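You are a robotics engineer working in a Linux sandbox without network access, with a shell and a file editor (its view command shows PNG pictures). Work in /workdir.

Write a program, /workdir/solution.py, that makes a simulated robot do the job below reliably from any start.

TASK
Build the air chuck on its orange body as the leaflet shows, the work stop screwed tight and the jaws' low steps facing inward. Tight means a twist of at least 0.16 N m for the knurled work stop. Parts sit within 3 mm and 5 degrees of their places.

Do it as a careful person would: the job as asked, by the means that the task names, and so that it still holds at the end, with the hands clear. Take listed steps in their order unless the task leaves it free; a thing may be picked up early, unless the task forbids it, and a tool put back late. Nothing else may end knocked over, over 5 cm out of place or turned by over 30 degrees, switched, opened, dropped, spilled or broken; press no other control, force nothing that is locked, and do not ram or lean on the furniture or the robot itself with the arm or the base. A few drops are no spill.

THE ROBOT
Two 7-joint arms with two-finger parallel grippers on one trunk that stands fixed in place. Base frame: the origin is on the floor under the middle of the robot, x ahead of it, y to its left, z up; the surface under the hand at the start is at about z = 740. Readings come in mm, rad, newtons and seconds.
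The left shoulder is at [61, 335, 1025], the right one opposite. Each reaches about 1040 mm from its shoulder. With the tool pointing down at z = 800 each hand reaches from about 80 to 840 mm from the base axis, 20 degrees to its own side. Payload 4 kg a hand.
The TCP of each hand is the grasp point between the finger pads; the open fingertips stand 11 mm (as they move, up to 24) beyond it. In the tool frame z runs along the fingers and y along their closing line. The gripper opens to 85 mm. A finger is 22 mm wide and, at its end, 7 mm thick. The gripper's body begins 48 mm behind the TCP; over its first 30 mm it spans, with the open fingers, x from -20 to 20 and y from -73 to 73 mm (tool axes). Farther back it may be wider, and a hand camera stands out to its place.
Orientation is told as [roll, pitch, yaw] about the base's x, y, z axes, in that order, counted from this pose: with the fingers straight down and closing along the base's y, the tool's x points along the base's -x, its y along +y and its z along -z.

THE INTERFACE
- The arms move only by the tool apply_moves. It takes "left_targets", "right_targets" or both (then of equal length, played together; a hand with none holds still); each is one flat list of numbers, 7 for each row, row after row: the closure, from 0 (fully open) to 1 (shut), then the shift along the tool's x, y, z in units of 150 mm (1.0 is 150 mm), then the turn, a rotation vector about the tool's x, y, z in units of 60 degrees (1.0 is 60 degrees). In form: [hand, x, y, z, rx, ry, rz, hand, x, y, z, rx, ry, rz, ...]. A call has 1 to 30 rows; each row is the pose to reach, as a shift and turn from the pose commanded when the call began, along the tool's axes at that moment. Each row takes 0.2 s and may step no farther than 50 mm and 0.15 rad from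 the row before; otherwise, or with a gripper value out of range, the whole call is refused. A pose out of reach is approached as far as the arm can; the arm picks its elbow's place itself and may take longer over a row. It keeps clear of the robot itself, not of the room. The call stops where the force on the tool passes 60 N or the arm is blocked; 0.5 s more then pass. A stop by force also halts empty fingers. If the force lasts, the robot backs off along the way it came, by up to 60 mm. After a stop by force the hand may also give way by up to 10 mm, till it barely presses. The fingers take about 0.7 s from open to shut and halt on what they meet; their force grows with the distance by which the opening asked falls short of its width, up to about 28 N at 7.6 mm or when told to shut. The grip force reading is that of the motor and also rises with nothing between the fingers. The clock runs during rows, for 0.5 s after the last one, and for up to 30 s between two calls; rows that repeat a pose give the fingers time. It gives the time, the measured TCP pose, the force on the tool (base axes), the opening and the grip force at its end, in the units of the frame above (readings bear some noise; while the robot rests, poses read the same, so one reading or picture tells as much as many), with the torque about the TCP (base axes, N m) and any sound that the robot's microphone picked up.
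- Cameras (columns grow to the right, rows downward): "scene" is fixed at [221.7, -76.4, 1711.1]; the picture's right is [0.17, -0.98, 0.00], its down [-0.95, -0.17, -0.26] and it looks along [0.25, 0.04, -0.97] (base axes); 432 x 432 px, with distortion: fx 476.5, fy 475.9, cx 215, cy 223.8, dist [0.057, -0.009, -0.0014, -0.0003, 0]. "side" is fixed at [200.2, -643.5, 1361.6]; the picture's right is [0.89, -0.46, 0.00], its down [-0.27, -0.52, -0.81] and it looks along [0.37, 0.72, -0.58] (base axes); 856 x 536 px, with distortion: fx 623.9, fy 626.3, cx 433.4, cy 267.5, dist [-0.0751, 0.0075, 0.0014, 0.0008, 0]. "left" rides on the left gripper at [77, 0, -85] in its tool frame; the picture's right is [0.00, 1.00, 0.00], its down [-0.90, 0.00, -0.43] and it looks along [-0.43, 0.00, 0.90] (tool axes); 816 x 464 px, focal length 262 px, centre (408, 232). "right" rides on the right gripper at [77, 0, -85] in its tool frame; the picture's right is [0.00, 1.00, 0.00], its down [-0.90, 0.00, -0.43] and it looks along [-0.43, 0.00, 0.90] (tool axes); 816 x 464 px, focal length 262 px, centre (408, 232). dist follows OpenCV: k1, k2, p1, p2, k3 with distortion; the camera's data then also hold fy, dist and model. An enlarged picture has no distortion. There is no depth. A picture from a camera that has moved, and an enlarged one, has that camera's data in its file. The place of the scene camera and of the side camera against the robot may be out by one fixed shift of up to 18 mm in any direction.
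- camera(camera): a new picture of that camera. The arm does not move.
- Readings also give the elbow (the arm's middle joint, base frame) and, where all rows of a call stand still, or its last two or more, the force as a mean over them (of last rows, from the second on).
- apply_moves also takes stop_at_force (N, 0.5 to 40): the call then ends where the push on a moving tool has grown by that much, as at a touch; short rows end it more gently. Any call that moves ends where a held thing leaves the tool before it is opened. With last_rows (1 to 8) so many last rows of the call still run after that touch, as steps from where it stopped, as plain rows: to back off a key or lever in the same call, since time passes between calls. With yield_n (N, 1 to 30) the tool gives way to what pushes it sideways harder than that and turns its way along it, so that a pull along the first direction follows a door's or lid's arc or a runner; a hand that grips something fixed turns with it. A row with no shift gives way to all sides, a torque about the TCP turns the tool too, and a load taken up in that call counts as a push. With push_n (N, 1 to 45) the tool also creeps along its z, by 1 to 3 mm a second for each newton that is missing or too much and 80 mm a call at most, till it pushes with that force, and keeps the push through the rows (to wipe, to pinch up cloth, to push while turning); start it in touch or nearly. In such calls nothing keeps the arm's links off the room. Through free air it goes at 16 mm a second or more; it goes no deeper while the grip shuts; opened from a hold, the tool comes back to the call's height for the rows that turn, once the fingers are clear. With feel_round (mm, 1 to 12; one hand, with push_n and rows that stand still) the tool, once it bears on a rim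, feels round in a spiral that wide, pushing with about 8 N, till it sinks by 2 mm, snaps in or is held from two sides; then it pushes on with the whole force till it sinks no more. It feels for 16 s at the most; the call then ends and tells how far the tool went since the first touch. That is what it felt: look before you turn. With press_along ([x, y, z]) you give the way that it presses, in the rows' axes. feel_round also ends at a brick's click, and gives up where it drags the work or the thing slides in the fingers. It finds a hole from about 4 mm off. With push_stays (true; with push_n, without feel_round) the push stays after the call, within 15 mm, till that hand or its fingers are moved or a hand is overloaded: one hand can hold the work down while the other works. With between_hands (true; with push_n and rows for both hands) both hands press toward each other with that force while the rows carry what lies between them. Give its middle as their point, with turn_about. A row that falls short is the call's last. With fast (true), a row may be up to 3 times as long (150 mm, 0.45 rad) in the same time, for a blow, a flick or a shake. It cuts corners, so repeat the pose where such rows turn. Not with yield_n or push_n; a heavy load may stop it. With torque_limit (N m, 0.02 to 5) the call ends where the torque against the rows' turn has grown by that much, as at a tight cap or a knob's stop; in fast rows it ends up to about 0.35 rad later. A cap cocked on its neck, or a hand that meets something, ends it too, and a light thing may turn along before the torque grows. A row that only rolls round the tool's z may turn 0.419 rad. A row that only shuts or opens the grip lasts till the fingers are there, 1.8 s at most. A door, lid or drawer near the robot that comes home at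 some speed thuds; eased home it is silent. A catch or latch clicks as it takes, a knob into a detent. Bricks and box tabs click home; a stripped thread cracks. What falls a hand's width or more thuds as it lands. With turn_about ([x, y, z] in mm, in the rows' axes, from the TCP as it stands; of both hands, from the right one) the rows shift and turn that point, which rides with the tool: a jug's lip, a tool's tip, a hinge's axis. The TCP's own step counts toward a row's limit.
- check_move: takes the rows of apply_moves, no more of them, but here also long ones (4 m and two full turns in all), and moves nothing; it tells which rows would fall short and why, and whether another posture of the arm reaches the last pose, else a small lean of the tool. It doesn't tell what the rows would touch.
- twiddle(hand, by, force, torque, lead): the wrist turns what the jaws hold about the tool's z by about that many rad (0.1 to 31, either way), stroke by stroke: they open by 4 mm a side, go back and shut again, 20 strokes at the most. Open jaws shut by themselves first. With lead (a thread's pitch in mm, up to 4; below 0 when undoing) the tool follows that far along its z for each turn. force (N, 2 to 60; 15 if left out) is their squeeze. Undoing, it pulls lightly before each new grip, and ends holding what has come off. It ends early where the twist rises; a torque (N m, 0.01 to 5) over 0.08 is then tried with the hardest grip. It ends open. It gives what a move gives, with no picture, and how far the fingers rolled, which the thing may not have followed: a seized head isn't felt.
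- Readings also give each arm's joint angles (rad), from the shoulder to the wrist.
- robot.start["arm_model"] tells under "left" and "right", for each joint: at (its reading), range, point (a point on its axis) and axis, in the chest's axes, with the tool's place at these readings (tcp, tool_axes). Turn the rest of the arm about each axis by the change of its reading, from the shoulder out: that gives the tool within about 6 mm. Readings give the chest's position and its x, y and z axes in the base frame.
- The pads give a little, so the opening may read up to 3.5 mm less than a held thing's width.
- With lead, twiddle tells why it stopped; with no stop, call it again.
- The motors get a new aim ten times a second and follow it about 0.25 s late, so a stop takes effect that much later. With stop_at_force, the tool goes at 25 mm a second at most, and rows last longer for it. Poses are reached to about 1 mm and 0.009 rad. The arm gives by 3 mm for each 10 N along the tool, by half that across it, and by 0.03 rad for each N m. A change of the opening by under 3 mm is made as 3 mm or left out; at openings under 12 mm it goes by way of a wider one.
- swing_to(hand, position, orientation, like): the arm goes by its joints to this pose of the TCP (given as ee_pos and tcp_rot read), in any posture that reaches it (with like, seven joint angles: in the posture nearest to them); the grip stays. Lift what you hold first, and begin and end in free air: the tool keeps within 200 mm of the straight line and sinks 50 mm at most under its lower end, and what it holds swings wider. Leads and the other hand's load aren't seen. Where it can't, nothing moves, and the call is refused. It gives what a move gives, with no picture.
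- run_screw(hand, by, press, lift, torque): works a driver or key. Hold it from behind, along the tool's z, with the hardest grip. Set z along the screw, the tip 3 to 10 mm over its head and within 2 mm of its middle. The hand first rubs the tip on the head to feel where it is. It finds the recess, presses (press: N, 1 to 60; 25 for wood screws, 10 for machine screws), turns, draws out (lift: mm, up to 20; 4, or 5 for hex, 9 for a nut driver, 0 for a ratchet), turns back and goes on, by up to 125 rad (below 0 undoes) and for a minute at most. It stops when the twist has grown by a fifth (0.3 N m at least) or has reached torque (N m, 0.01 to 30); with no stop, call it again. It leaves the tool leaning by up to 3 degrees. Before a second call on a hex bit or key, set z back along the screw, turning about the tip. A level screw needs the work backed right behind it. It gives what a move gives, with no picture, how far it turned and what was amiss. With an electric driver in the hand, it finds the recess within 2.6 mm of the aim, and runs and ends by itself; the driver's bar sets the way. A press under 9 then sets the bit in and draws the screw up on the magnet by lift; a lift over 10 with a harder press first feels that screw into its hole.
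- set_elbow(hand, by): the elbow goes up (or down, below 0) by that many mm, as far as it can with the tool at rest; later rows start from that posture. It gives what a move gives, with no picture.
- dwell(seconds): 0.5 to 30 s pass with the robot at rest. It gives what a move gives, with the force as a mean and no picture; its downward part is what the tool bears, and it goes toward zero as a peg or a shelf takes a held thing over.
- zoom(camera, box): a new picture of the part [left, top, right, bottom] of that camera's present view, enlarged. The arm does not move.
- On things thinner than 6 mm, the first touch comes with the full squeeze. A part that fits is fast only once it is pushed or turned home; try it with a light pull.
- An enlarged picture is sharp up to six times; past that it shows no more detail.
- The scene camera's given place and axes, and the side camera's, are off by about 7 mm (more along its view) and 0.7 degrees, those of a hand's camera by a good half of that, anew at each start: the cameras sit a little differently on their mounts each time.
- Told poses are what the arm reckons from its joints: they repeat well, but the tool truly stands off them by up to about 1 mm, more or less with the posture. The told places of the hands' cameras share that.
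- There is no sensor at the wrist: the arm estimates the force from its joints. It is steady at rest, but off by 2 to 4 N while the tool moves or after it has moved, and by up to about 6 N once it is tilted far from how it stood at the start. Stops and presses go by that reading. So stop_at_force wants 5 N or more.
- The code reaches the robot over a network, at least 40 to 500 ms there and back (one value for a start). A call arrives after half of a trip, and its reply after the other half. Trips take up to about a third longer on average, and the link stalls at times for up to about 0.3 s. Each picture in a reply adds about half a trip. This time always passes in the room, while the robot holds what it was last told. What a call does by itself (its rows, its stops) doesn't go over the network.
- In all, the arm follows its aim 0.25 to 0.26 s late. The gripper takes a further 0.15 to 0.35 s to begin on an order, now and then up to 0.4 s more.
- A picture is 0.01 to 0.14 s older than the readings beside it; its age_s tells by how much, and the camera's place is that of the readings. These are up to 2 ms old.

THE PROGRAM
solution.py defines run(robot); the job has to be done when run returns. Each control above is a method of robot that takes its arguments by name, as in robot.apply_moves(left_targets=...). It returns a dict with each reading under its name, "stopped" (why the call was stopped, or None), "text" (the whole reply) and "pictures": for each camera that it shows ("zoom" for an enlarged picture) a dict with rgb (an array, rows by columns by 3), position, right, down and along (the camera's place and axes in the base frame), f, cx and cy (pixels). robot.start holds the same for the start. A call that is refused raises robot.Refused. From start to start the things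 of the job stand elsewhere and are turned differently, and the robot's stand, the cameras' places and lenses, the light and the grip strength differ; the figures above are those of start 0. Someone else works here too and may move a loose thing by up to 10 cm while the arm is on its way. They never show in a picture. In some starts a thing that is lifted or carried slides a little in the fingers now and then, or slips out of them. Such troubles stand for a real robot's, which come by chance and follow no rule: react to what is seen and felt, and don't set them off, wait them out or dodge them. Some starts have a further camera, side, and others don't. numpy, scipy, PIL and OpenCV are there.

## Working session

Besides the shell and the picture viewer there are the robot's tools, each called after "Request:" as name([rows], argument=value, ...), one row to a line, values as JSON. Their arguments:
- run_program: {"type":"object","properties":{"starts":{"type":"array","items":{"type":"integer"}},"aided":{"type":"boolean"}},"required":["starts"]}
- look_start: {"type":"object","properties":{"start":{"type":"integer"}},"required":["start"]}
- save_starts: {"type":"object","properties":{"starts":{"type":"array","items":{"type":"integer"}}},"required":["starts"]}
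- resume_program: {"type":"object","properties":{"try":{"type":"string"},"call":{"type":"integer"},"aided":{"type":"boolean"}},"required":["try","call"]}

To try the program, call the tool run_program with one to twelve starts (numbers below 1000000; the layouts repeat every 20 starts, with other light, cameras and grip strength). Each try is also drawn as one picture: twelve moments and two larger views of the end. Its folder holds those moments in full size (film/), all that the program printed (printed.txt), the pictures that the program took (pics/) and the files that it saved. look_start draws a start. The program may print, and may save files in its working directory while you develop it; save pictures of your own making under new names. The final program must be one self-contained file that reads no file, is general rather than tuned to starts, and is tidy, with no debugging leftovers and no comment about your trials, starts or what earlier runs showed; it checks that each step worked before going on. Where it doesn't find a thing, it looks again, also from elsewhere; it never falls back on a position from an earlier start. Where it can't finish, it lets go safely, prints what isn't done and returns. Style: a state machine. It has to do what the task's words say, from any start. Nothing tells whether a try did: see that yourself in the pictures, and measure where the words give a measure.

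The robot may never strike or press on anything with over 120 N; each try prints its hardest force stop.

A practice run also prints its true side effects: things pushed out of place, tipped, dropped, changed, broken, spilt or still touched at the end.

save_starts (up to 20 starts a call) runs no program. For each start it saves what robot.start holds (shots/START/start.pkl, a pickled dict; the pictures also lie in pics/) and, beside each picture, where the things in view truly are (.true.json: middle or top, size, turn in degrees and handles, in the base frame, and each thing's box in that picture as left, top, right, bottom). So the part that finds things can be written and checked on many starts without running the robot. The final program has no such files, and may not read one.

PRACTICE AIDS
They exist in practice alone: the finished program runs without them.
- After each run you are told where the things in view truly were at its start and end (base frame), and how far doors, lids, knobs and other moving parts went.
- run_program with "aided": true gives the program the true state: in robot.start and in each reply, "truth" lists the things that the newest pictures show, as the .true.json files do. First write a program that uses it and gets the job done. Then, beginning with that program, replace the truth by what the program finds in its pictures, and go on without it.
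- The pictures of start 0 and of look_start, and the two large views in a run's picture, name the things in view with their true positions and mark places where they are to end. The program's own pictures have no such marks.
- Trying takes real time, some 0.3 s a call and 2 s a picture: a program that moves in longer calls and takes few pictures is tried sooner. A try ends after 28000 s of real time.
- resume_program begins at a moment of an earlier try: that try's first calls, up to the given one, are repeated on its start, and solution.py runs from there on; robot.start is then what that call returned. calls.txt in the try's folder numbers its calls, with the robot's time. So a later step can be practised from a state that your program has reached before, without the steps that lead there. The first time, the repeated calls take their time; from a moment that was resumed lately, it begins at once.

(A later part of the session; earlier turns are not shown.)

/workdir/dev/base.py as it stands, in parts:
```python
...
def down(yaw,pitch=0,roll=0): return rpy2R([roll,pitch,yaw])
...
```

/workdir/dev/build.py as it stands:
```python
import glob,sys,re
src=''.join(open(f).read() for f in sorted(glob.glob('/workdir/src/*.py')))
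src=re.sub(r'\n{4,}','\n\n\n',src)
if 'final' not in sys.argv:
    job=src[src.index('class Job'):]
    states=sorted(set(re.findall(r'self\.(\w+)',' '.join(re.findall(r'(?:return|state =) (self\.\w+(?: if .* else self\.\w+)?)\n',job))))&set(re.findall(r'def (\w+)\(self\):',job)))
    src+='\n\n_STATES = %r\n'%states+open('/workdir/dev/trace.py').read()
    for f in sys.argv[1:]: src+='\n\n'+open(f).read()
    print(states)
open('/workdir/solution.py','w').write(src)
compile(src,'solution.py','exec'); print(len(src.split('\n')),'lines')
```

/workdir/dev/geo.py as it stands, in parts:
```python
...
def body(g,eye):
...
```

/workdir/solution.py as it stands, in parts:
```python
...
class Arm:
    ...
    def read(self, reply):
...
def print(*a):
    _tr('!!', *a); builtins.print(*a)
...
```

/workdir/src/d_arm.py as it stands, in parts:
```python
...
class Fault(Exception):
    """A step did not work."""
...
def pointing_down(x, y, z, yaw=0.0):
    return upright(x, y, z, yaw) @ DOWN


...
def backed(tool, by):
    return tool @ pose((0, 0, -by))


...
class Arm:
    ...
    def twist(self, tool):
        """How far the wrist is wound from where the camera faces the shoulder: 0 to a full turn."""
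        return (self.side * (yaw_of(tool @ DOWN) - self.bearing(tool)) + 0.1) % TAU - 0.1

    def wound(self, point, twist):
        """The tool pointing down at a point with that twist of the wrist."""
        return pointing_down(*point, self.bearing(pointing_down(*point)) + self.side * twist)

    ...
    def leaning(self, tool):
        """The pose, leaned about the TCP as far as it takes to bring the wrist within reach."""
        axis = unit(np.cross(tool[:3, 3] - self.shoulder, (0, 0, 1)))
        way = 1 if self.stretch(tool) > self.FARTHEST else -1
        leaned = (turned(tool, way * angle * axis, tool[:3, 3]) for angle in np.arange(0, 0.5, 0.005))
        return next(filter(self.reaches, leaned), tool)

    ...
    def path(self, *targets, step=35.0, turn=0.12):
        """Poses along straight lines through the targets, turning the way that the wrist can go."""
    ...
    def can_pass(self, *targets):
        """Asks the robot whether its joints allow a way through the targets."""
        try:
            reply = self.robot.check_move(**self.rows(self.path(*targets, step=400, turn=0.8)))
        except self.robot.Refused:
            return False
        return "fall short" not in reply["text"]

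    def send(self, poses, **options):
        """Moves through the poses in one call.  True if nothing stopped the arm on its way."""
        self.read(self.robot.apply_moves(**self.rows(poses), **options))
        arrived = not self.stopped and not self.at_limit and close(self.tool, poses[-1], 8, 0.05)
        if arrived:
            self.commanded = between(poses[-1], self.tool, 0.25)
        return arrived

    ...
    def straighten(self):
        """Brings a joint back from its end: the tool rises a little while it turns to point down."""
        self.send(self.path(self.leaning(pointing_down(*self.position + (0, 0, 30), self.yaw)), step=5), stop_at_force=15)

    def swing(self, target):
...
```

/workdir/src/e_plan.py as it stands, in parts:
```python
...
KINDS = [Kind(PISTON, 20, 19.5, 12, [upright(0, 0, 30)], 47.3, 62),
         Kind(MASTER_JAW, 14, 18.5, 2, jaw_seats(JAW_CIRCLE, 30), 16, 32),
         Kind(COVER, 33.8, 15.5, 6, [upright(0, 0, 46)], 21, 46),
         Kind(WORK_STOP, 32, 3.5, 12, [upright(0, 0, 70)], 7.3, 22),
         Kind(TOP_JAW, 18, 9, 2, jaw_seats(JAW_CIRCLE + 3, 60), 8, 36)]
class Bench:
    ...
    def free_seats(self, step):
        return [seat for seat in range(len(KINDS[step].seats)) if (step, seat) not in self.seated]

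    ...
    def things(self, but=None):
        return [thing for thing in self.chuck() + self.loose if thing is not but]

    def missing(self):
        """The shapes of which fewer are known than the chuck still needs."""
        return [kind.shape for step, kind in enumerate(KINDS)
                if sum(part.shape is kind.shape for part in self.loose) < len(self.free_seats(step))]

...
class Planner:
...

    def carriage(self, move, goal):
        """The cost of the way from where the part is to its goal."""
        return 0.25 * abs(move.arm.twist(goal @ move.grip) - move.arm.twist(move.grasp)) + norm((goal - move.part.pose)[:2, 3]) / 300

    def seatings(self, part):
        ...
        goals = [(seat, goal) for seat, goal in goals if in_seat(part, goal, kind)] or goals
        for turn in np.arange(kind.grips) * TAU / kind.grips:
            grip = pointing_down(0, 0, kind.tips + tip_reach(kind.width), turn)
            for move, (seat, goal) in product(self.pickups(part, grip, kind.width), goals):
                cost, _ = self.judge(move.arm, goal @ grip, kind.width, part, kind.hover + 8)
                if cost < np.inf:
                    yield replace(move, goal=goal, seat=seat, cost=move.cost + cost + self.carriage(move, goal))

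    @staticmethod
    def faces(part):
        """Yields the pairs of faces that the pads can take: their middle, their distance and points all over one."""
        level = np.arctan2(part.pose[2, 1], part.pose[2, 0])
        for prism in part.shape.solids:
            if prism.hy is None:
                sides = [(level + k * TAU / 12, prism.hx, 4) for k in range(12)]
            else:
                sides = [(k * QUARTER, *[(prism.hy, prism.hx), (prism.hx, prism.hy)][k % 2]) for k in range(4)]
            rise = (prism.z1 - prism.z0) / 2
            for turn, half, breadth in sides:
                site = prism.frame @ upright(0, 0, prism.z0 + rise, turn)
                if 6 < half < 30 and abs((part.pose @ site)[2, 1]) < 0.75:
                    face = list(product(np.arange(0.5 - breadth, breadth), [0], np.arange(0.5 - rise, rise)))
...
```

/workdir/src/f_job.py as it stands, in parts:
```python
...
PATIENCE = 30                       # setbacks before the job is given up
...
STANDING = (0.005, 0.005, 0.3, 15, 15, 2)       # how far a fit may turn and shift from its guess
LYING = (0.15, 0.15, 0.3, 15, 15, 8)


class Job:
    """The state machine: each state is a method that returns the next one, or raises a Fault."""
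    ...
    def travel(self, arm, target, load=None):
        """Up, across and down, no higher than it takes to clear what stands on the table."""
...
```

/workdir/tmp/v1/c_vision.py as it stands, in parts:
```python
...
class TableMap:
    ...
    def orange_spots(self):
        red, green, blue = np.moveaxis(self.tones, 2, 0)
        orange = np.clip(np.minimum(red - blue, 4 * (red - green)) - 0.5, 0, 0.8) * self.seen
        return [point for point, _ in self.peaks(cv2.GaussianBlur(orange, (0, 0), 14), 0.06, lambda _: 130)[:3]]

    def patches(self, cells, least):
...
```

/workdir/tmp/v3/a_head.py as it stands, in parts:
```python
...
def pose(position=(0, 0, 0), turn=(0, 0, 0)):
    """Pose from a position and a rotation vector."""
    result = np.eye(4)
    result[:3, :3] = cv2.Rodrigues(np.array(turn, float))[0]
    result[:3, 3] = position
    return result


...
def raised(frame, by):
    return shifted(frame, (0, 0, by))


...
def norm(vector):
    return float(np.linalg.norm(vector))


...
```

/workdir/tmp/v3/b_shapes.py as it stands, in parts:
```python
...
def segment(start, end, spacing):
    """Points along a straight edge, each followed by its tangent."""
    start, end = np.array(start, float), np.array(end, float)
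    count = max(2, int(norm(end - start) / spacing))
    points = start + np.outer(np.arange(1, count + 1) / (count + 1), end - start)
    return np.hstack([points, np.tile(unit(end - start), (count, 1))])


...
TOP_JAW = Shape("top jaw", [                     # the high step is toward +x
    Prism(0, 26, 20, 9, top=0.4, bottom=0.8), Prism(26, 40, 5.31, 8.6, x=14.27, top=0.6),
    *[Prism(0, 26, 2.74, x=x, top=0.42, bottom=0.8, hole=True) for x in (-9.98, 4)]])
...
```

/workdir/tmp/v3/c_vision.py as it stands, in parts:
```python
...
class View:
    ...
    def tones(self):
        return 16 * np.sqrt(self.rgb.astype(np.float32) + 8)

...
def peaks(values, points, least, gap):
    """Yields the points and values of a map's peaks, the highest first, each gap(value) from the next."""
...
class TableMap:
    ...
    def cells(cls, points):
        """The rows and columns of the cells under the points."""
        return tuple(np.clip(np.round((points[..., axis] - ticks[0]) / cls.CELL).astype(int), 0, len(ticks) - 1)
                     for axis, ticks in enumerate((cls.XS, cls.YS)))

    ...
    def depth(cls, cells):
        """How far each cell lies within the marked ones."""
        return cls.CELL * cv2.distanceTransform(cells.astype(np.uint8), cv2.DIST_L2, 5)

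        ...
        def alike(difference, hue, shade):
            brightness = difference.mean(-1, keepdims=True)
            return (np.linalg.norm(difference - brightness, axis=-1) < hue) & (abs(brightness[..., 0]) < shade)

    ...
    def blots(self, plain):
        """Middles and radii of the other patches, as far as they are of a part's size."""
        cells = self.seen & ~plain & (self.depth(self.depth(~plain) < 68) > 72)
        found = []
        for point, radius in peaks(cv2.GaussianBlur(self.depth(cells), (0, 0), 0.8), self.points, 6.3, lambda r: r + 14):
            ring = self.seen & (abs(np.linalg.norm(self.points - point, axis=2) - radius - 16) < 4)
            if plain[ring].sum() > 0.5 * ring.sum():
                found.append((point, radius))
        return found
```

```bash
cd /workdir && grep -n -B1 -A5 "!! flip" runs/016_start17/trace.txt | cut -c1-230
```

```text
11-   l t18.8 [ 449.9  200.6 1052.8] yaw6.447 lean [2. 2.] w 85.2 0.0 F [0.6, 1.0, 1.4] q567 [-2.96 -1.36 -0.66] 
12:!! flipped True [-0.122, 0.309, -0.6, 1.527, -2.965592653589793, -1.361, -0.6595926535897938]
13-   l t20.6 [449.7 200.7 922.6] yaw6.447 lean [2. 2.] w 85.2 0.1 F [0.8, 0.8, -0.9] q567 [-2.86 -0.98 -0.76] 
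14-   l t22.4 [449.9 200.8 952.5] yaw6.447 lean [2. 2.] w 85.2 0.1 F [0.5, 1.5, -1.5] q567 [-2.89 -1.07 -0.73] 
15-   l t24.2 [ 449.5  200.5 1032.3] yaw6.447 lean [2. 2.] w 85.2 0.0 F [0.5, 1.6, 0.6] q567 [-2.95 -1.3  -0.67] 
16-   l t35.8 [ 399.8  400.4 1032.2] yaw0.688 lean [-2. -1.] w 85.2 0.0 F [0.7, 2.2, 1.6] q567 [0.05 1.24 2.61] 
17-!! after False
--
19-   l t54.8 [ 449.3  -50.2 1050.6] yaw8.002 lean [ 2. -2.] w 85.2 0.1 F [1.2, 1.6, 0.3] q567 [-2.91 -1.53 -2.65] 
20:!! flipped True [0.583, 0.614, -0.398, 1.03, -2.912592653589793, -1.536, -2.6425926535897926]
21-   l t56.6 [449.4 -50.6 921.1] yaw8.002 lean [ 2. -2.] w 85.2 0.1 F [1.7, 1.3, -2.1] q567 [-2.87 -1.18 -2.69] 
22-   l t58.6 [450.1 -50.6 951.6] yaw8.002 lean [ 1. -4.] w 85.2 0.0 F [1.7, 0.4, -0.4] q567 [-2.88 -1.26 -2.68] 
23-   l t60.5 [ 449.8  -50.8 1032.5] yaw8.002 lean [ 1. -4.] w 85.2 0.1 F [0.9, 2.6, -0.9] q567 [-2.9  -1.48 -2.65] 
24-   l t76.4 [ 400.   399.9 1031.9] yaw0.686 lean [-0.  0.] w 85.2 0.0 F [1.5, 1.4, 0.9] q567 [0.07 1.24 2.59] 
25-!! after False
--
28-   l t99.4 [ 350.3  129.1 1051.8] yaw-2.398 lean [-1. -1.] w 85.2 0.2 F [0.0, 0.9, 1.7] q567 [-3.05 -1.31  1.69] 
29:!! flipped True [0.164, 0.145, -0.499, 1.703, -3.0735926535897935, -1.311, 1.7195926535897934]
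30-   l t101.2 [349.9 128.6 921.7] yaw-2.396 lean [-4.  2.] w 85.2 0.0 F [0.3, 2.6, -0.3] q567 [-2.94 -0.9   1.58] 
31-   l t103.0 [350.1 128.3 951.6] yaw-2.396 lean [-4. -1.] w 85.2 0.0 F [-0.3, 1.3, -0.9] q567 [-2.97 -0.99  1.61] 
32-   l t105.0 [ 349.8  128.9 1032.1] yaw-2.396 lean [-4.  2.] w 85.2 0.1 F [1.1, 1.8, -0.4] q567 [-3.04 -1.25  1.68] 
33-   l t114.7 [ 400.   400.5 1032.7] yaw0.691 lean [-3. -5.] w 85.2 0.1 F [0.8, 0.1, -1.1] q567 [0.04 1.24 2.61] 
34-!! after False
--
37-   r t132.6 [ 449.6 -200.  1052. ] yaw-6.454 lean [-3.  1.] w 85.2 0.1 F [-0.6, 1.0, 1.7] q567 [-2.86 -1.38 -0.77] 
38:!! flipped True [-0.295, 0.374, -0.881, 1.522, -2.848592653589793, -1.388, -0.7785926535897936]
39-   r t134.4 [ 449.8 -199.5  921.7] yaw-6.453 lean [-4.  1.] w 85.2 0.1 F [-0.2, -0.6, -0.6] q567 [-2.73 -1.02 -0.9 ] 
40-   r t136.2 [ 450.1 -199.2  951.7] yaw-6.454 lean [-4. -0.] w 85.2 0.0 F [-0.8, -0.1, -0.8] q567 [-2.77 -1.1  -0.86] 
41-   r t138.2 [ 450.2 -199.4 1032.2] yaw-6.452 lean [-4.  1.] w 85.2 0.1 F [-1.3, -1.7, -1.4] q567 [-2.85 -1.32 -0.78] 
42-   r t148.9 [ 400.1 -400.6 1032. ] yaw-0.693 lean [-0.  0.] w 85.2 0.2 F [-0.1, -1.5, -0.1] q567 [0.1  1.25 2.55] 
43-!! after False
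--
45-   r t166.6 [ 446.7   50.8 1051.9] yaw-7.999 lean [ 5. -1.] w 85.2 0.1 F [-2.4, 0.4, 0.1] q567 [-2.84 -1.54 -2.69] 
46:!! flipped True [0.525, 0.628, -0.525, 1.033, -2.843592653589793, -1.546, -2.6875926535897925]
47-   r t168.4 [446.9  50.5 921.8] yaw-7.999 lean [2. 2.] w 85.2 0.0 F [-1.9, -1.4, -1.1] q567 [-2.8  -1.19 -2.75] 
48-   r t170.1 [447.1  50.2 952.1] yaw-7.999 lean [2. 2.] w 85.2 0.0 F [-1.4, -0.2, -0.8] q567 [-2.81 -1.27 -2.73] 
49-   r t172.1 [ 447.    50.4 1032.2] yaw-7.999 lean [2. 2.] w 85.2 0.0 F [-2.1, 0.2, -0.6] q567 [-2.84 -1.49 -2.7 ] 
50-   r t188.1 [ 400.6 -399.7 1032.6] yaw-0.688 lean [-0.  0.] w 85.2 0.1 F [0.0, -1.0, -1.1] q567 [0.09 1.25 2.56] 
51-!! after False
--
54-   r t209.0 [ 350.1 -130.  1051.8] yaw2.391 lean [ 5. -1.] w 85.2 0.1 F [-1.8, -1.8, 1.2] q567 [-3.05 -1.31  1.69] 
55:!! flipped True [0.112, 0.152, -0.565, 1.703, -3.0595926535897933, -1.312, 1.7015926535897936]
56-   r t210.8 [ 349.1 -129.8  921.5] yaw2.393 lean [4. 1.] w 85.2 0.0 F [-1.1, -1.1, 0.3] q567 [-2.94 -0.9   1.57] 
57-   r t212.5 [ 348.9 -130.2  951.5] yaw2.393 lean [-1.  5.] w 85.2 0.0 F [-2.0, 0.5, -0.1] q567 [-2.97 -1.    1.61] 
58-   r t214.5 [ 349.  -129.7 1032.4] yaw2.393 lean [-1.  5.] w 85.2 0.1 F [-1.5, 1.0, -1.4] q567 [-3.04 -1.26  1.68] 
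59-   r t224.7 [ 399.9 -399.7 1032. ] yaw-0.688 lean [2. 2.] w 85.2 0.1 F [-2.2, -0.3, 1.5] q567 [0.07 1.25 2.58] 
60-!! after False
```

```bash
cd /workdir && python3 dev/build.py final && awk 'length>120{print FILENAME":"FNR": "length": "$0}' src/*.py; python3 - <<'E'
import ast,re
s=open('/workdir/solution.py').read(); t=ast.parse(s)
names=set()
for n in ast.walk(t):
    if isinstance(n,(ast.FunctionDef,ast.ClassDef)): names.add(n.name)
    if isinstance(n,ast.Name) and isinstance(n.ctx,ast.Store): names.add(n.id)
    if isinstance(n,ast.Attribute) and isinstance(n.ctx,ast.Store): names.add(n.attr)
    if isinstance(n,ast.alias): names.add(n.asname or n.name)
    if isinstance(n,ast.arg): names.add(n.arg)
loads=set()
for n in ast.walk(t):
    if isinstance(n,ast.Name) and isinstance(n.ctx,ast.Load): loads.add(n.id)
    if isinstance(n,ast.Attribute) and isinstance(n.ctx,ast.Load): loads.add(n.attr)
print('unused',names-loads)
for f in ast.walk(t):
    if isinstance(f,ast.FunctionDef):
        st={n.id for n in ast.walk(f) if isinstance(n,ast.Name) and isinstance(n.ctx,ast.Store)}|{n.arg for n in ast.walk(f) if isinstance(n,ast.arg)}
        ld={n.id for n in ast.walk(f) if isinstance(n,ast.Name) and isinstance(n.ctx,ast.Load)}
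        if st-ld-{'_','self'}: print(f.name,st-ld)
E
grep -n -i -E "start[0-9 ]|trial|debug|earlier|truth|open\(" solution.py
```

```text
1541 lines
src/b_shapes.py:199: 122:         return np.vstack([corners] + [segment(corners[i - 1], corners[i], 4 if z > -30 else 12)[:, :3] for i in range(4)])
src/b_shapes.py:202: 125:     depths, widths, backs = (0, 7, 10, 25, 42, 55, tip + 48), (11, 11, 11, 11, 14, 20, 20), (7, 7, 12, 16, 24, 38, 73 - half)
src/c_vision.py:163: 121:         return np.round(np.arctan2(normals[:, 1], normals[:, 0]) / (np.pi / 8)).astype(int) % 8, cells[:, 1], cells[:, 0]
src/c_vision.py:261: 123:         orange = cv2.GaussianBlur(np.clip(np.minimum(red - blue, 4 * (red - green)) - 0.5, 0, 0.8) * self.seen, (0, 0), 14)
src/c_vision.py:283: 121:         core = np.any([patch for patch in smooth if alike(np.median(tones[patch], axis=0) - colour, 0.13, 0.35)], axis=0)
src/c_vision.py:296: 121:         for point, radius in peaks(cv2.GaussianBlur(self.depth(cells), (0, 0), 0.8), self.points, 6.3, lambda r: r + 14):
src/d_arm.py:150: 122:         self.send(self.path(self.leaning(pointing_down(*self.position + (0, 0, 30), self.yaw)), step=5), stop_at_force=15)
src/e_plan.py:140: 127:         return self.goal @ pose((0, 0, height)) @ self.grip if self.seat is not None else raised(self.goal @ self.grip, height)
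src/e_plan.py:183: 133:         return 0.25 * abs(move.arm.twist(goal @ move.grip) - move.arm.twist(move.grasp)) + norm((goal - move.part.pose)[:2, 3]) / 300
src/e_plan.py:254: 121:         gaps = np.min([np.linalg.norm(spots - thing.middle, axis=2) - thing.shape.radius for thing in bench.things(part)]
src/e_plan.py:272: 121:                 found.append(replace(move, goal=goal, seat=None, cost=cost + min(later, 60) + self.carriage(move, goal)))
src/f_job.py:82: 129:         for x, y, twist in ((590, 150, 0.4), (420, 170, 0.4), (560, 340, 0.5), (480, 20, 1.4), (400, 360, 0.1), (620, 230, 2.5)):
src/f_job.py:168: 128:             if self.body_seen_by and bench.kind.shape in bench.missing() and norm((arm.position - bench.body.middle)[:2]) < 220:
src/f_job.py:222: 122:         return move.arm.can_pass(backed(grasp, 50), grasp, raised(grasp, 60), raised(place, 60), place, backed(place, 50))
src/f_job.py:398: 121:         self.travel(arm, arm.leaning(arm.wound(bench.body.middle + (0, 0, 190), np.clip(arm.twist(arm.tool), 0.5, 5.5))))
src/f_job.py:424: 129:         left = [f"{len(seats)} x {kind.shape.name}" for step, kind in enumerate(KINDS) if (seats := self.bench.free_seats(step))]
unused {'_', '__post_init__', '__init__'}
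edges {'eye'}
110:    points = start + np.outer(np.arange(1, count + 1) / (count + 1), end - start)
177:        start = apply(self.unframe, points)
451:        anchor = start if anchor is None else anchor
453:        relative = inverse(pivot) @ start @ inverse(anchor) @ pivot
479:        """Fits a shape from one start after another, till the picture bears it out well."""
481:        for start in starts:
676:        self.robot, self.name, start = robot, name, robot.start
```

```bash
cd /workdir && python3 - <<'E'
def sub(f,a,b):
    s=open(f).read(); assert s.count(a)==1,(f,a,s.count(a)); open(f,'w').write(s.replace(a,b))
B,C,D,E,F=('src/'+n+'.py' for n in ('b_shapes','c_vision','d_arm','e_plan','f_job'))
sub(B,'''        return np.vstack([corners] + [segment(corners[i - 1], corners[i], 4 if z > -30 else 12)[:, :3] for i in range(4)])
''','''        spacing = 4 if z > -30 else 12
        return np.vstack([corners] + [segment(corners[i - 1], corners[i], spacing)[:, :3] for i in range(4)])
''')
sub(B,'''    depths, widths, backs = (0, 7, 10, 25, 42, 55, tip + 48), (11, 11, 11, 11, 14, 20, 20), (7, 7, 12, 16, 24, 38, 73 - half)
''','''    depths = 0, 7, 10, 25, 42, 55, tip + 48         # a finger's sections, from its tip on
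    widths = 11, 11, 11, 11, 14, 20, 20
    backs = 7, 7, 12, 16, 24, 38, 73 - half
''')
sub(C,'''        return np.round(np.arctan2(normals[:, 1], normals[:, 0]) / (np.pi / 8)).astype(int) % 8, cells[:, 1], cells[:, 0]
''','''        directions = np.round(np.arctan2(normals[:, 1], normals[:, 0]) / (np.pi / 8)).astype(int) % 8
        return directions, cells[:, 1], cells[:, 0]
''')
sub(C,'''        orange = cv2.GaussianBlur(np.clip(np.minimum(red - blue, 4 * (red - green)) - 0.5, 0, 0.8) * self.seen, (0, 0), 14)
''','''        orange = np.clip(np.minimum(red - blue, 4 * (red - green)) - 0.5, 0, 0.8)
        orange = cv2.GaussianBlur(orange * self.seen, (0, 0), 14)
''')
sub(C,'''        core = np.any([patch for patch in smooth if alike(np.median(tones[patch], axis=0) - colour, 0.13, 0.35)], axis=0)
''','''        matching = [patch for patch in smooth if alike(np.median(tones[patch], axis=0) - colour, 0.13, 0.35)]
        core = np.any(matching, axis=0)
''')
sub(C,'''        found = []
        for point, radius in peaks(cv2.GaussianBlur(self.depth(cells), (0, 0), 0.8), self.points, 6.3, lambda r: r + 14):
''','''        radii, found = cv2.GaussianBlur(self.depth(cells), (0, 0), 0.8), []
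        for point, radius in peaks(radii, self.points, 6.3, lambda radius: radius + 14):
''')
sub(D,'''        """Brings a joint back from its end: the tool rises a little while it turns to point down."""
        self.send(self.path(self.leaning(pointing_down(*self.position + (0, 0, 30), self.yaw)), step=5), stop_at_force=15)
''','''        """Eases the wrist: the tool rises a little while it turns to point down."""
        target = self.leaning(pointing_down(*self.position + (0, 0, 30), self.yaw))
        self.send(self.path(target, step=5), stop_at_force=15)
''')
sub(E,'''        return self.goal @ pose((0, 0, height)) @ self.grip if self.seat is not None else raised(self.goal @ self.grip, height)
''','''        """The tool's pose with the part that high above its goal: along a seat's axis, or straight up."""
        if self.seat is None:
            return raised(self.goal @ self.grip, height)
        return self.goal @ pose((0, 0, height)) @ self.grip
''')
sub(E,'''    def carriage(self, move, goal):
        """The cost of the way from where the part is to its goal."""
        return 0.25 * abs(move.arm.twist(goal @ move.grip) - move.arm.twist(move.grasp)) + norm((goal - move.part.pose)[:2, 3]) / 300
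''','''    @staticmethod
    def carriage(move, goal):
        """The cost of the way from where the part is to its goal."""
        winding = abs(move.arm.twist(goal @ move.grip) - move.arm.twist(move.grasp))
        return 0.25 * winding + norm((goal - move.part.pose)[:2, 3]) / 300
''')
sub(E,'''        gaps = np.min([np.linalg.norm(spots - thing.middle, axis=2) - thing.shape.radius for thing in bench.things(part)]
                      + [self.inland[::6, ::6]], axis=0) - part.shape.radius
        merit = np.minimum(gaps, 90) + 200 - np.linalg.norm(spots - (part.middle + bench.body.middle) / 2, axis=2) / 8
''','''        gaps = [np.linalg.norm(spots - thing.middle, axis=2) - thing.shape.radius for thing in bench.things(part)]
        gaps = np.min(gaps + [self.inland[::6, ::6]], axis=0) - part.shape.radius
        merit = np.minimum(gaps, 90) + 200 - np.linalg.norm(spots - (part.middle + bench.body.middle) / 2, axis=2) / 8
''')
sub(E,'''                found.append(replace(move, goal=goal, seat=None, cost=cost + min(later, 60) + self.carriage(move, goal)))
''','''                cost += min(later, 60) + self.carriage(move, goal)
                found.append(replace(move, goal=goal, seat=None, cost=cost))
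''')
sub(F,'''        for x, y, twist in ((590, 150, 0.4), (420, 170, 0.4), (560, 340, 0.5), (480, 20, 1.4), (400, 360, 0.1), (620, 230, 2.5)):
''','''        for x, y, twist in LOOKOUTS:
''')
sub(F,'''LYING = (0.15, 0.15, 0.3, 15, 15, 8)
''','''LYING = (0.15, 0.15, 0.3, 15, 15, 8)
LOOKOUTS = ((590, 150, 0.4), (420, 170, 0.4), (560, 340, 0.5),      # spread over a hand's reach: x, y to its
            (480, 20, 1.4), (400, 360, 0.1), (620, 230, 2.5))       # own side, and the wrist's twist
''')
sub(F,'''            if self.body_seen_by and bench.kind.shape in bench.missing() and norm((arm.position - bench.body.middle)[:2]) < 220:
''','''            near_chuck = norm((arm.position - bench.body.middle)[:2]) < 220
            if near_chuck and self.body_seen_by and bench.kind.shape in bench.missing():
''')
sub(F,'''        return move.arm.can_pass(backed(grasp, 50), grasp, raised(grasp, 60), raised(place, 60), place, backed(place, 50))
''','''        return move.arm.can_pass(backed(grasp, 50), grasp, raised(grasp, 60),
                                 raised(place, 60), place, backed(place, 50))
''')
sub(F,'''        self.travel(arm, arm.leaning(arm.wound(bench.body.middle + (0, 0, 190), np.clip(arm.twist(arm.tool), 0.5, 5.5))))
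''','''        twist = np.clip(arm.twist(arm.tool), 0.5, 5.5)
        self.travel(arm, arm.leaning(arm.wound(bench.body.middle + (0, 0, 190), twist)))
''')
sub(F,'''        left = [f"{len(seats)} x {kind.shape.name}" for step, kind in enumerate(KINDS) if (seats := self.bench.free_seats(step))]
''','''        left = [f"{len(self.bench.free_seats(step))} x {kind.shape.name}"
                for step, kind in enumerate(KINDS) if self.bench.free_seats(step)]
''')
E
cat > dev/giveup.py <<'E'
# ---- development hook: a stalled work stop, then no patience left while a top jaw is held
_screw = Job.screw
_N = []
def screw(self):
    _N.append(1)
    if len(_N) == 2: self.stalls = 2
    return _screw(self)
Job.screw = screw
_aim = Job.aim
def aim(self):
    if self.move.part.shape is TOP_JAW:
        self.setbacks = PATIENCE
        raise Fault('forced')
    return _aim(self)
Job.aim = aim
E
python3 dev/build.py dev/giveup.py; awk 'length>120{print FILENAME":"FNR": "length": "$0}' src/*.py
```

```text
['aim', 'calibrate', 'carry', 'check', 'choose', 'find_body', 'finish', 'give_up', 'insert', 'inspect', 'level', 'pick', 'recover', 'release', 'screw', 'set_down', 'survey']
1649 lines
```

Request:
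run_program(starts=[18,19], aided=true)

```text
start 18: the program ran to its end; ended at 785 s after 242 calls; force stops 0; side effects: none; picture: runs/017_start18/film.png
truly, at the start (base frame, mm): chuck piston middle [329.0, 30.0, 759.0], turned -105.0 degrees; chuck cover middle [581.0, 115.0, 752.0], turned 114.0 degrees; master jaw middle [657.0, -146.0, 759.0], turned 166.0 degrees; stepped top jaw middle [435.0, -182.0, 760.0], turned 174.0 degrees; master jaw middle [359.0, -33.0, 759.0], turned 164.0 degrees; stepped top jaw middle [491.0, -337.0, 760.0], turned -115.0 degrees; master jaw middle [516.0, -235.0, 759.0], turned 116.0 degrees; stepped top jaw middle [581.0, -354.0, 760.0], turned -103.0 degrees; knurled work stop middle [365.0, 170.0, 747.0], turned -27.0 degrees; soft jaw pack middle [415.0, 372.0, 750.0], turned -4.0 degrees
truly, at the end (base frame, mm): chuck piston middle [535.0, -70.0, 788.0], turned -128.0 degrees; chuck cover middle [535.0, -70.0, 798.0], turned 150.0 degrees; master jaw middle [573.0, -70.0, 789.0], turned 180.0 degrees; stepped top jaw middle [515.0, -105.0, 820.0], turned -120.0 degrees; master jaw middle [516.0, -37.0, 789.0], turned 120.0 degrees; stepped top jaw middle [491.0, -337.0, 760.0], turned -115.0 degrees; master jaw middle [516.0, -103.0, 789.0], turned -120.0 degrees; stepped top jaw middle [581.0, -354.0, 760.0], turned -103.0 degrees; knurled work stop middle [535.0, -70.0, 817.0], turned 174.0 degrees; air chuck leaflet middle [817.0, -69.0, 873.0], turned -88.0 degrees; orange plug middle [395.0, -607.0, 748.0], turned 0.0 degrees; green plug middle [443.0, -607.0, 748.0], turned 0.0 degrees; blue plug middle [491.0, -607.0, 748.0], turned 0.0 degrees
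truly, parts that move: brown sample mailer right inner wall turns from 90 (shut) to 0 (open) degrees: 0 at the start, 0 to 0 on the way, 0 at the end; brown sample mailer right wall top turns from 90 (shut) to 0 (open) degrees: 0 at the start, 0 to 0 on the way, 0 at the end; brown sample mailer right outer wall turns from 90 (shut) to 0 (open) degrees: -0 at the start, -0 to -0 on the way, -0 at the end; brown sample mailer right front ear turns from 90 (shut) to 0 (open) degrees: -0 at the start, -0 to -0 on the way, -0 at the end; brown sample mailer right back ear turns from 90 (shut) to 0 (open) degrees: 0 at the start, 0 to 0 on the way, 0 at the end; brown sample mailer right lid wing turns from 90 (shut) to 0 (open) degrees: 0 at the start, 0 to 0 on the way, 0 at the end
Setback in carry: the right arm stopped short: stopped in row 5 (right hand): the held thing left the tool; the commanded pose is now the measured one
Setback in carry: the right arm stopped short: stopped in row 7 (right hand): the held thing left the tool; the commanded pose is now the measured one
Setback in aim: forced
Not done. Still to be put in or made fast: 3 x top jaw

start 19: the program ran to its end; ended at 1361 s after 372 calls; force stops 0; side effects: none; picture: runs/017_start19/film.png
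truly, at the start (base frame, mm): chuck piston middle [505.0, 11.0, 759.0], turned 18.0 degrees; chuck cover middle [657.0, 246.0, 752.0], turned -34.0 degrees; master jaw middle [651.0, -283.0, 759.0], turned 84.0 degrees; stepped top jaw middle [451.0, -133.0, 760.0], turned 104.0 degrees; master jaw middle [507.0, -182.0, 759.0], turned 101.0 degrees; stepped top jaw middle [730.0, -64.0, 760.0], turned -110.0 degrees; master jaw middle [765.0, -140.0, 759.0], turned -121.0 degrees; stepped top jaw middle [602.0, -80.0, 760.0], turned 40.0 degrees; knurled work stop middle [497.0, 246.0, 747.0], turned -91.0 degrees; orange plug middle [495.0, -508.0, 748.0], turned 0.0 degrees; green plug middle [543.0, -508.0, 748.0], turned 0.0 degrees; blue plug middle [591.0, -508.0, 748.0], turned 0.0 degrees
truly, at the end (base frame, mm): chuck piston middle [635.0, 30.0, 788.0], turned 18.0 degrees; chuck cover middle [635.0, 30.0, 798.0], turned -90.0 degrees; master jaw middle [616.0, 63.0, 789.0], turned 120.0 degrees; stepped top jaw middle [615.0, 65.0, 820.0], turned 120.0 degrees; master jaw middle [616.0, -3.0, 789.0], turned 60.0 degrees; stepped top jaw middle [730.0, -64.0, 760.0], turned -110.0 degrees; master jaw middle [673.0, 30.0, 789.0], turned 0.0 degrees; stepped top jaw middle [602.0, -80.0, 760.0], turned 40.0 degrees; knurled work stop middle [635.0, 30.0, 817.0], turned 110.0 degrees; air chuck leaflet middle [907.0, 20.0, 873.0], turned -90.0 degrees; orange plug middle [495.0, -508.0, 748.0], turned 0.0 degrees; green plug middle [543.0, -508.0, 748.0], turned 0.0 degrees; blue plug middle [591.0, -508.0, 748.0], turned 0.0 degrees
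truly, parts that move: brown sample mailer right inner wall turns from 90 (shut) to 0 (open) degrees: 0 at the start, 0 to 0 on the way, 0 at the end; brown sample mailer right wall top turns from 90 (shut) to 0 (open) degrees: 0 at the start, 0 to 0 on the way, 0 at the end; brown sample mailer right front ear turns from 90 (shut) to 0 (open) degrees: -0 at the start, -0 to -0 on the way, -0 at the end; brown sample mailer right outer wall turns from 90 (shut) to 0 (open) degrees: -0 at the start, -0 to -0 on the way, -0 at the end; brown sample mailer right back ear turns from 90 (shut) to 0 (open) degrees: 0 at the start, 0 to 0 on the way, 0 at the end
Setback in carry: the left arm stopped short: out of reach
Setback in carry: the left arm stopped short: out of reach
Setback in carry: the left arm stopped short: stopped in row 3 (left hand): the arm was blocked; the commanded pose is now the measured one
Setback in carry: the left arm stopped short: out of reach
Setback in carry: the left arm stopped short: out of reach
Setback in carry: the left arm stopped short: out of reach
Setback in carry: the left arm stopped short: stopped in row 1 (left hand): the held thing left the tool; the commanded pose is now the measured one
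Setback in pick: the work stop is no longer where it was
Setback in pick: the work stop is no longer where it was
Setback in pick: the work stop is no longer where it was
Setback in pick: the work stop is no longer where it was
Setback in pick: the work stop is no longer where it was
Setback in pick: the work stop is no longer where it was
Setback in aim: forced
Not done. Still to be put in or made fast: 3 x top jaw
```

```bash
cd /workdir && python3 dev/s.py 017; n=$(grep -n "== screw" runs/017_start19/trace.txt | head -1 | cut -d: -f1); sed -n "$((n-8)),$((n+95))p" runs/017_start19/trace.txt | cut -c1-300
```

```text
017_start18 FAIL cpu 115 gaps -0.7..0.0 miss 0.7 []
  !! Setback in carry: the right arm stopped short: stopped in row 5 (right hand): the held thing left the tool; the commanded pose is now the measured  [right master jaw 2]
    pick right master jaw None cost 3.6 margin 5.5 w 31 slants 45 45
    tw ['fingers rolled: 15.01', 'strokes: 6']
    tw ['fingers rolled: -13.265', 'strokes: 5']
  !! Setback in carry: the right arm stopped short: stopped in row 7 (right hand): the held thing left the tool; the commanded pose is now the measured  [right work stop 0]
    tw ['fingers rolled: 15.359', 'strokes: 6']
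    tw ['fingers rolled: 15.743', 'strokes: 7', 'stopped: the twist at the wrist rose to the torque asked for']
  !! Setback in aim: forced [left top jaw 2]
  !! Not done. Still to be put in or made fast: 3 x top jaw [left top jaw 2]
017_start19 FAIL cpu 643 gaps -0.5..0.0 miss 0.4 ['pick#74 work stop 0.04', 'pick#74 work stop 0.07', 'pick#74 work stop 0.10', 'pick#79 work stop 0.04', 'pick#79 work stop 0.04', 'pick#79 work stop 0.02', 'pick#103 work stop 0.05', 'pick#103 work stop 0.06', 'pick#103 work stop 0.07', 'pick#107 work stop 0.04', 'pick#107 work stop 0.12', 'pick#107 work stop 0.13', 'pick#111 work stop 0.18', 'pick#111 work stop 0.24', 'pick#129 work stop 0.10', 'pick#129 work stop 0.13', 'pick#129 work stop 0.25', 'pick#129 work stop 0.26']
    pick right master jaw None cost 2.0 margin 6.0 w 14 slants 15 15
    tw ['fingers rolled: 15.533', 'strokes: 6']
    tw ['fingers rolled: -13.614', 'strokes: 5']
  !! Setback in carry: the left arm stopped short: out of reach [left work stop 0]
  !! Setback in carry: the left arm stopped short: out of reach [left work stop 0]
  !! Setback in carry: the left arm stopped short: stopped in row 3 (left hand): the arm was blocked; the commanded pose is now the measured one [left work stop 0]
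  !! Setback in carry: the left arm stopped short: out of reach [left work stop 0]
  !! Setback in carry: the left arm stopped short: out of reach [left work stop 0]
  !! Setback in carry: the left arm stopped short: out of reach [left work stop 0]
  !! Setback in carry: the left arm stopped short: stopped in row 1 (left hand): the held thing left the tool; the commanded pose is now the measured on [left work stop 0]
    pick left work stop None cost 4.2 margin 2.8 w 32 slants 6 7
  !! Setback in pick: the work stop is no longer where it was [left work stop None]
    pick left work stop None cost 4.4 margin 2.0 w 32 slants 6 8
  !! Setback in pick: the work stop is no longer where it was [left work stop None]
    pick left work stop None cost 4.8 margin 3.4 w 32 slants 0 15
  !! Setback in pick: the work stop is no longer where it was [left work stop None]
    pick left work stop None cost 4.4 margin 2.0 w 32 slants 6 7
  !! Setback in pick: the work stop is no longer where it was [left work stop None]
    pick right work stop None cost 4.2 margin 4.2 w 32 slants 53 53
  !! Setback in pick: the work stop is no longer where it was [right work stop None]
    pick right work stop None cost 4.9 margin 2.0 w 32 slants 1 15
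  !! Setback in pick: the work stop is no longer where it was [right work stop None]
    tw ['stops so far: 1', 'fingers rolled: 17.453', 'strokes: 6']
    tw ['stops so far: 1', 'fingers rolled: 14.155', 'strokes: 7', 'stopped: the twist at the wrist rose to the torque asked for']
  !! Setback in aim: forced [left top jaw 1]
  !! Not done. Still to be put in or made fast: 3 x top jaw [left top jaw 1]
      #47 work stop 0.81 ev203 [635.4   31.38 839.42] yaw -29.9 tilt 0.1
      hold True shift [-0.14  0.06  0.42] turn [-0.11  0.1   0.  ]
      #48 orange body 0.50 ev67 [634.8   30.13 778.48] yaw -0.1 tilt 0.1 d [-0.07 -0.11  0.06] [-0.01 -0.03 -0.  ]
   l t267.5 [635.5  30.3 858.5] yaw2.621 lean [1. 3.] w 30.9 39.7 F [1.5, -1.0, -0.5] q567 [0.02 1.28 0.03] 
   l t269.1 [635.1  29.8 847.6] yaw2.622 lean [ 2. -6.] w 30.9 40.4 F [2.0, -1.2, -0.5] q567 [0.03 1.24 0.03] 
== insert  cpu 37
   l t270.5 [635.   29.8 844.3] yaw2.622 lean [ 3. -4.] w 30.9 40.0 F [0.4, -0.2, 2.5] q567 [0.03 1.24 0.03] 
      gap 6.86 miss [ 0.29 -0.05]
== screw  cpu 37
   l t335.3 [634.6  30.2 840.8] yaw-0.360 lean [-3. -6.] w 46.8 0.1 F [0.4, -1.5, -0.2] q567 [0.57 1.29 2.74] ['fingers rolled: 15.533', 'strokes: 6']
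      gap 3.36 miss [0.16 0.09]
== release  cpu 37
   l t336.0 [634.6  30.2 840.8] yaw-0.360 lean [-3. -6.] w 46.8 0.0 F [0.3, -1.4, -0.1] q567 [0.57 1.29 2.74] 
   l t337.8 [634.4  30.2 862.4] yaw-0.360 lean [-3. -6.] w 46.8 0.0 F [0.8, -1.3, -1.3] q567 [0.56 1.34 2.75] 
== check  cpu 37
      #49 work stop 0.75 ev199 [634.95  29.99 820.65] yaw -29.9 tilt 0.3
== choose  cpu 37
== pick ('left', 'work stop', 0, 'cost 6.4 margin 3.6 w 32 slants 0 0') cpu 37
   l t342.8 [635.   29.6 866.6] yaw1.576 lean [-5. -0.] w 38.9 0.0 F [0.2, -1.0, -0.2] q567 [0.22 1.3  0.98] 
      #50 work stop 0.83 ev237 [634.69  30.12 820.67] yaw -29.9 tilt 0.3
      #50 work stop 0.84 ev238 [634.7   30.14 820.64] yaw 150.1 tilt 0.3
   l t345.2 [635.1  30.4 866.1] yaw1.576 lean [-5.  2.] w 38.9 0.0 F [0.8, -1.6, 0.9] q567 [0.22 1.3  0.98] 
   l t347.3 [634.9  29.9 840.7] yaw1.576 lean [-5.  2.] w 38.9 0.1 F [0.8, -1.0, 0.8] q567 [0.23 1.24 0.97] 
   l t348.5 [635.1  29.9 841. ] yaw1.576 lean [-7. 10.] w 31.5 39.7 F [0.1, -0.7, 0.6] q567 [0.22 1.25 0.98] 
== screw  cpu 38
   l t411.0 [634.6  30.  843.2] yaw5.759 lean [ 4. -7.] w 47.2 0.1 F [0.8, -1.2, 0.3] q567 [-0.49  1.29 -2.85] ['fingers rolled: -13.614', 'strokes: 5']
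   l t412.8 [634.6  30.  843.3] yaw5.759 lean [ 4. -7.] w 31.5 39.3 F [0.8, -1.2, 0.4] q567 [-0.49  1.29 -2.85] 
      gap 5.54 miss [ 0.24 -0.4 ]
== carry  cpu 38
   l t414.0 [634.4  30.1 843.6] yaw5.761 lean [ 9. -3.] w 31.3 40.0 F [7.4, -4.3, -16.9] q567 [-0.49  1.3  -2.85] 
!! Setback in carry: the left arm stopped short: out of reach
== recover  cpu 38
== carry  cpu 38
   l t415.2 [634.3  30.1 844.4] yaw5.759 lean [16.  4.] w 31.3 39.8 F [13.1, -8.5, -19.8] q567 [-0.49  1.32 -2.86] 
!! Setback in carry: the left arm stopped short: out of reach
== recover  cpu 38
== carry  cpu 38
   l t416.9 [632.7  30.9 847.1] yaw5.757 lean [24. 18.] w 30.9 39.5 F [1.4, -1.7, 0.5] q567 [-0.48  1.35 -2.86] ['stops so far: 1', 'stopped in row 3 (left hand): the arm was blocked; the commanded pose is now the measured one']
!! Setback in carry: the left arm stopped short: stopped in row 3 (left hand): the arm was blocked; the commanded pose is now the measured one
== recover  cpu 38
== carry  cpu 39
   l t418.5 [632.7  30.9 847.1] yaw5.759 lean [25. 20.] w 30.9 39.8 F [8.9, -4.7, -15.8] q567 [-0.48  1.35 -2.87] ['stops so far: 1']
!! Setback in carry: the left arm stopped short: out of reach
== recover  cpu 39
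== carry  cpu 39
   l t419.6 [632.8  30.8 847.2] yaw5.759 lean [31. 26.] w 30.9 40.1 F [15.3, -7.7, -19.8] q567 [-0.48  1.37 -2.87] ['stops so far: 1']
!! Setback in carry: the left arm stopped short: out of reach
== recover  cpu 39
== carry  cpu 39
   l t420.9 [631.7  31.5 849.3] yaw5.758 lean [38. 34.] w 30.9 39.8 F [16.0, -8.6, -21.2] q567 [-0.48  1.39 -2.88] ['stops so far: 1']
!! Setback in carry: the left arm stopped short: out of reach
== recover  cpu 39
== carry  cpu 39
   l t422.5 [627.   32.4 859.8] yaw5.754 lean [42. 52.] w 11.5 4.4 F [-1.5, -1.1, -6.3] q567 [-0.47  1.43 -2.88] ['stops so far: 1']
   l t423.2 [631.6  32.6 886.4] yaw5.730 lean [24. 18.] w 0.0 31.9 F [2.2, -0.9, 0.5] q567 [-0.46  1.43 -2.85] ['stops so far: 1', 'stopped in row 1 (left hand): the held thing left the tool; the commanded pose is now the measured one']
!! Setback in carry: the left arm stopped short: stopped in row 1 (left hand): the held thing left the tool; the commanded pose is now the measured one
== recover  cpu 39
   l t424.6 [631.5  32.8 886.3] yaw5.730 lean [22. 17.] w 38.0 0.0 F [3.3, -0.8, 0.0] q567 [-0.46  1.43 -2.85] ['stops so far: 1']
   l t425.7 [631.5  32.7 901.3] yaw5.730 lean [22. 17.] w 38.0 0.1 F [2.6, -1.5, -1.2] q567 [-0.46  1.46 -2.86] ['stops so far: 1']
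   l t426.9 [631.4  32.3 904.1] yaw5.730 lean [22. 17.] w 38.0 0.1 F [1.9, -1.8, -0.7] q567 [-0.46  1.47 -2.86] ['stops so far: 1']
   l t431.9 [631.9  32.1 966.2] yaw3.346 lean [ 3. -6.] w 38.0 0.0 F [2.2, -2.0, -1.8] q567 [-0.09  1.53 -0.64] ['stops so far: 1']
   l t436.8 [ 631.9   32.4 1029.1] yaw0.967 lean [-17. -31.] w 38.0 0.1 F [1.8, -1.0, -1.2] q567 [0.22 1.68 1.62] ['stops so far: 1']
   l t439.4 [ 632.    32.6 1050.7] yaw0.012 lean [-21. -42.] w 38.0 0.0 F [0.9, -1.6, 0.8] q567 [0.33 1.75 2.55] ['stops so far: 1']
== survey  cpu 39
      #53 work stop 0.49 ev67 [604.84 -78.73 757.42] yaw 130.0 tilt 106.4
      #53 work stop 0.46 ev55 [612.24 -72.31 753.65] yaw 36.5 tilt 90.3
      #53 work stop 0.48 ev65 [604.8  -78.63 757.77] yaw 150.0 tilt 106.4
      #53 work stop 0.50 ev71 [612.18 -72.13 754.05] yaw 56.1 tilt 90.6
      #53 work stop 0.50 ev71 [612.06 -72.09 754.55] yaw 56.2 tilt 91.1
      #53 work stop 0.50 ev71 [612.18 -72.13 754.05] yaw 56.1 tilt 90.6
      #53 work stop 0.50 ev71 [612.06 -72.09 754.55] yaw 56.2 tilt 91.1
      #53 work stop 0.47 ev63 [614.17 -68.85 758.16] yaw -144.6 tilt 90.9
      #53 work stop 0.48 ev68 [614.42 -69.86 755.5 ] yaw 176.3 tilt 90.0
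      #54 work stop 0.40 ev31 [577.7   59.85 801.15] yaw 152.3 tilt 89.2
      #54 work stop 0.40 ev31 [577.7   59.85 801.15] yaw 152.3 tilt 89.2
      #54 work stop 0.44 ev46 [578.7   58.28 803.37] yaw 171.6 tilt 90.0
      #54 work stop 0.40 ev27 [577.82  56.69 813.77] yaw 171.6 tilt 89.9
      #54 work stop 0.44 ev46 [578.7   58.28 803.37] yaw 171.6 tilt 90.0
      #54 work stop 0.40 ev27 [577.82  56.69 813.77] yaw 171.6 tilt 89.9
      #55 work stop 0.19 ev-62 [581.23 -25.08 760.43] yaw -138.3 tilt 88.1
      #55 work stop 0.19 ev-68 [595.99 -15.37 807.9 ] yaw 87.3 tilt 75.2
      #57 piston 0.23 ev-86 [ 491.26 -491.83  759.17] yaw -0.1 tilt 0.0
      #57 master jaw 0.37 ev30 [ 491.69 -508.49  759.83] yaw 92.9 tilt 0.0
      #57 work stop 0.22 ev-54 [ 501.13 -516.22  747.77] yaw 0.0 tilt 0.0
      #57 top jaw 0.31 ev-17 [ 496.32 -510.5   760.76] yaw -83.6 tilt 0.0
      #57 work stop 0.54 ev95 [ 492.66 -505.38  763.51] yaw 1.2 tilt 90.5
      #57 work stop 0.57 ev114 [ 494.73 -509.01  750.07] yaw 178.2 tilt 102.6
      #57 work stop 0.56 ev107 [ 494.73 -508.88  751.05] yaw -6.6 tilt 90.1
      #57 work stop 0.56 ev112 [ 492.57 -507.79  755.39] yaw 46.4 tilt 77.0
      #57 work stop 0.58 ev119 [ 493.01 -508.23  753.52] yaw 45.7 tilt 78.2
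      #57 work stop 0.51 ev85 [ 493.15 -508.36  752.02] yaw -8.7 tilt 90.7
      #57 work stop 0.52 ev82 [ 493.   -507.96  755.17] yaw -151.4 tilt 87.6
      #57 work stop 0.62 ev135 [ 495.01 -510.95  742.25] yaw 176.3 tilt 88.5
      #57 work stop 0.63 ev136 [ 492.82 -504.94  765.83] yaw 138.1 tilt 90.0
      #57 work stop 0.63 ev138 [ 492.81 -504.92  765.91] yaw 138.1 tilt 90.0
   l t467.6 [ 399.7  400.3 1029.8] yaw0.693 lean [ 3. -3.] w 38.0 0.1 F [1.0, -2.3, -0.1] q567 [0.04 1.23 2.61] ['stops so far: 1']
   r t472.6 [ 522.7 -238.7 1043.5] yaw-1.355 lean [ 1. -3.] w 19.9 0.2 F [-0.6, -0.8, -0.1] q567 [0.52 1.49 1.16] ['stops so far: 1']
   r t475.8 [ 590.1 -150.1 1050.6] yaw-0.068 lean [0. 2.] w 19.9 0.0 F [-0.4, -1.9, 0.3] q567 [0.81 1.74 2.29] ['stops so far: 1']
      #59 piston 0.25 ev-64 [ 730.54 -424.88  758.92] yaw 0.0 tilt 0.0
      #59 master jaw 0.33 ev-0 [ 714.85 -419.38  759.84] yaw 176.4 tilt 0.1
      #59 work stop 0.40 ev33 [ 726.3  -427.11  747.86] yaw 0.0 tilt 0.0
      #59 top jaw 0.36 ev20 [ 714.48 -416.56  761.63] yaw 90.9 tilt 0.2
      #59 work stop 0.35 ev8 [ 717.33 -425.06  752.26] yaw 120.0 tilt 152.7
      #59 work stop 0.41 ev41 [ 727.53 -432.29  744.83] yaw 0.1 tilt 42.2
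```

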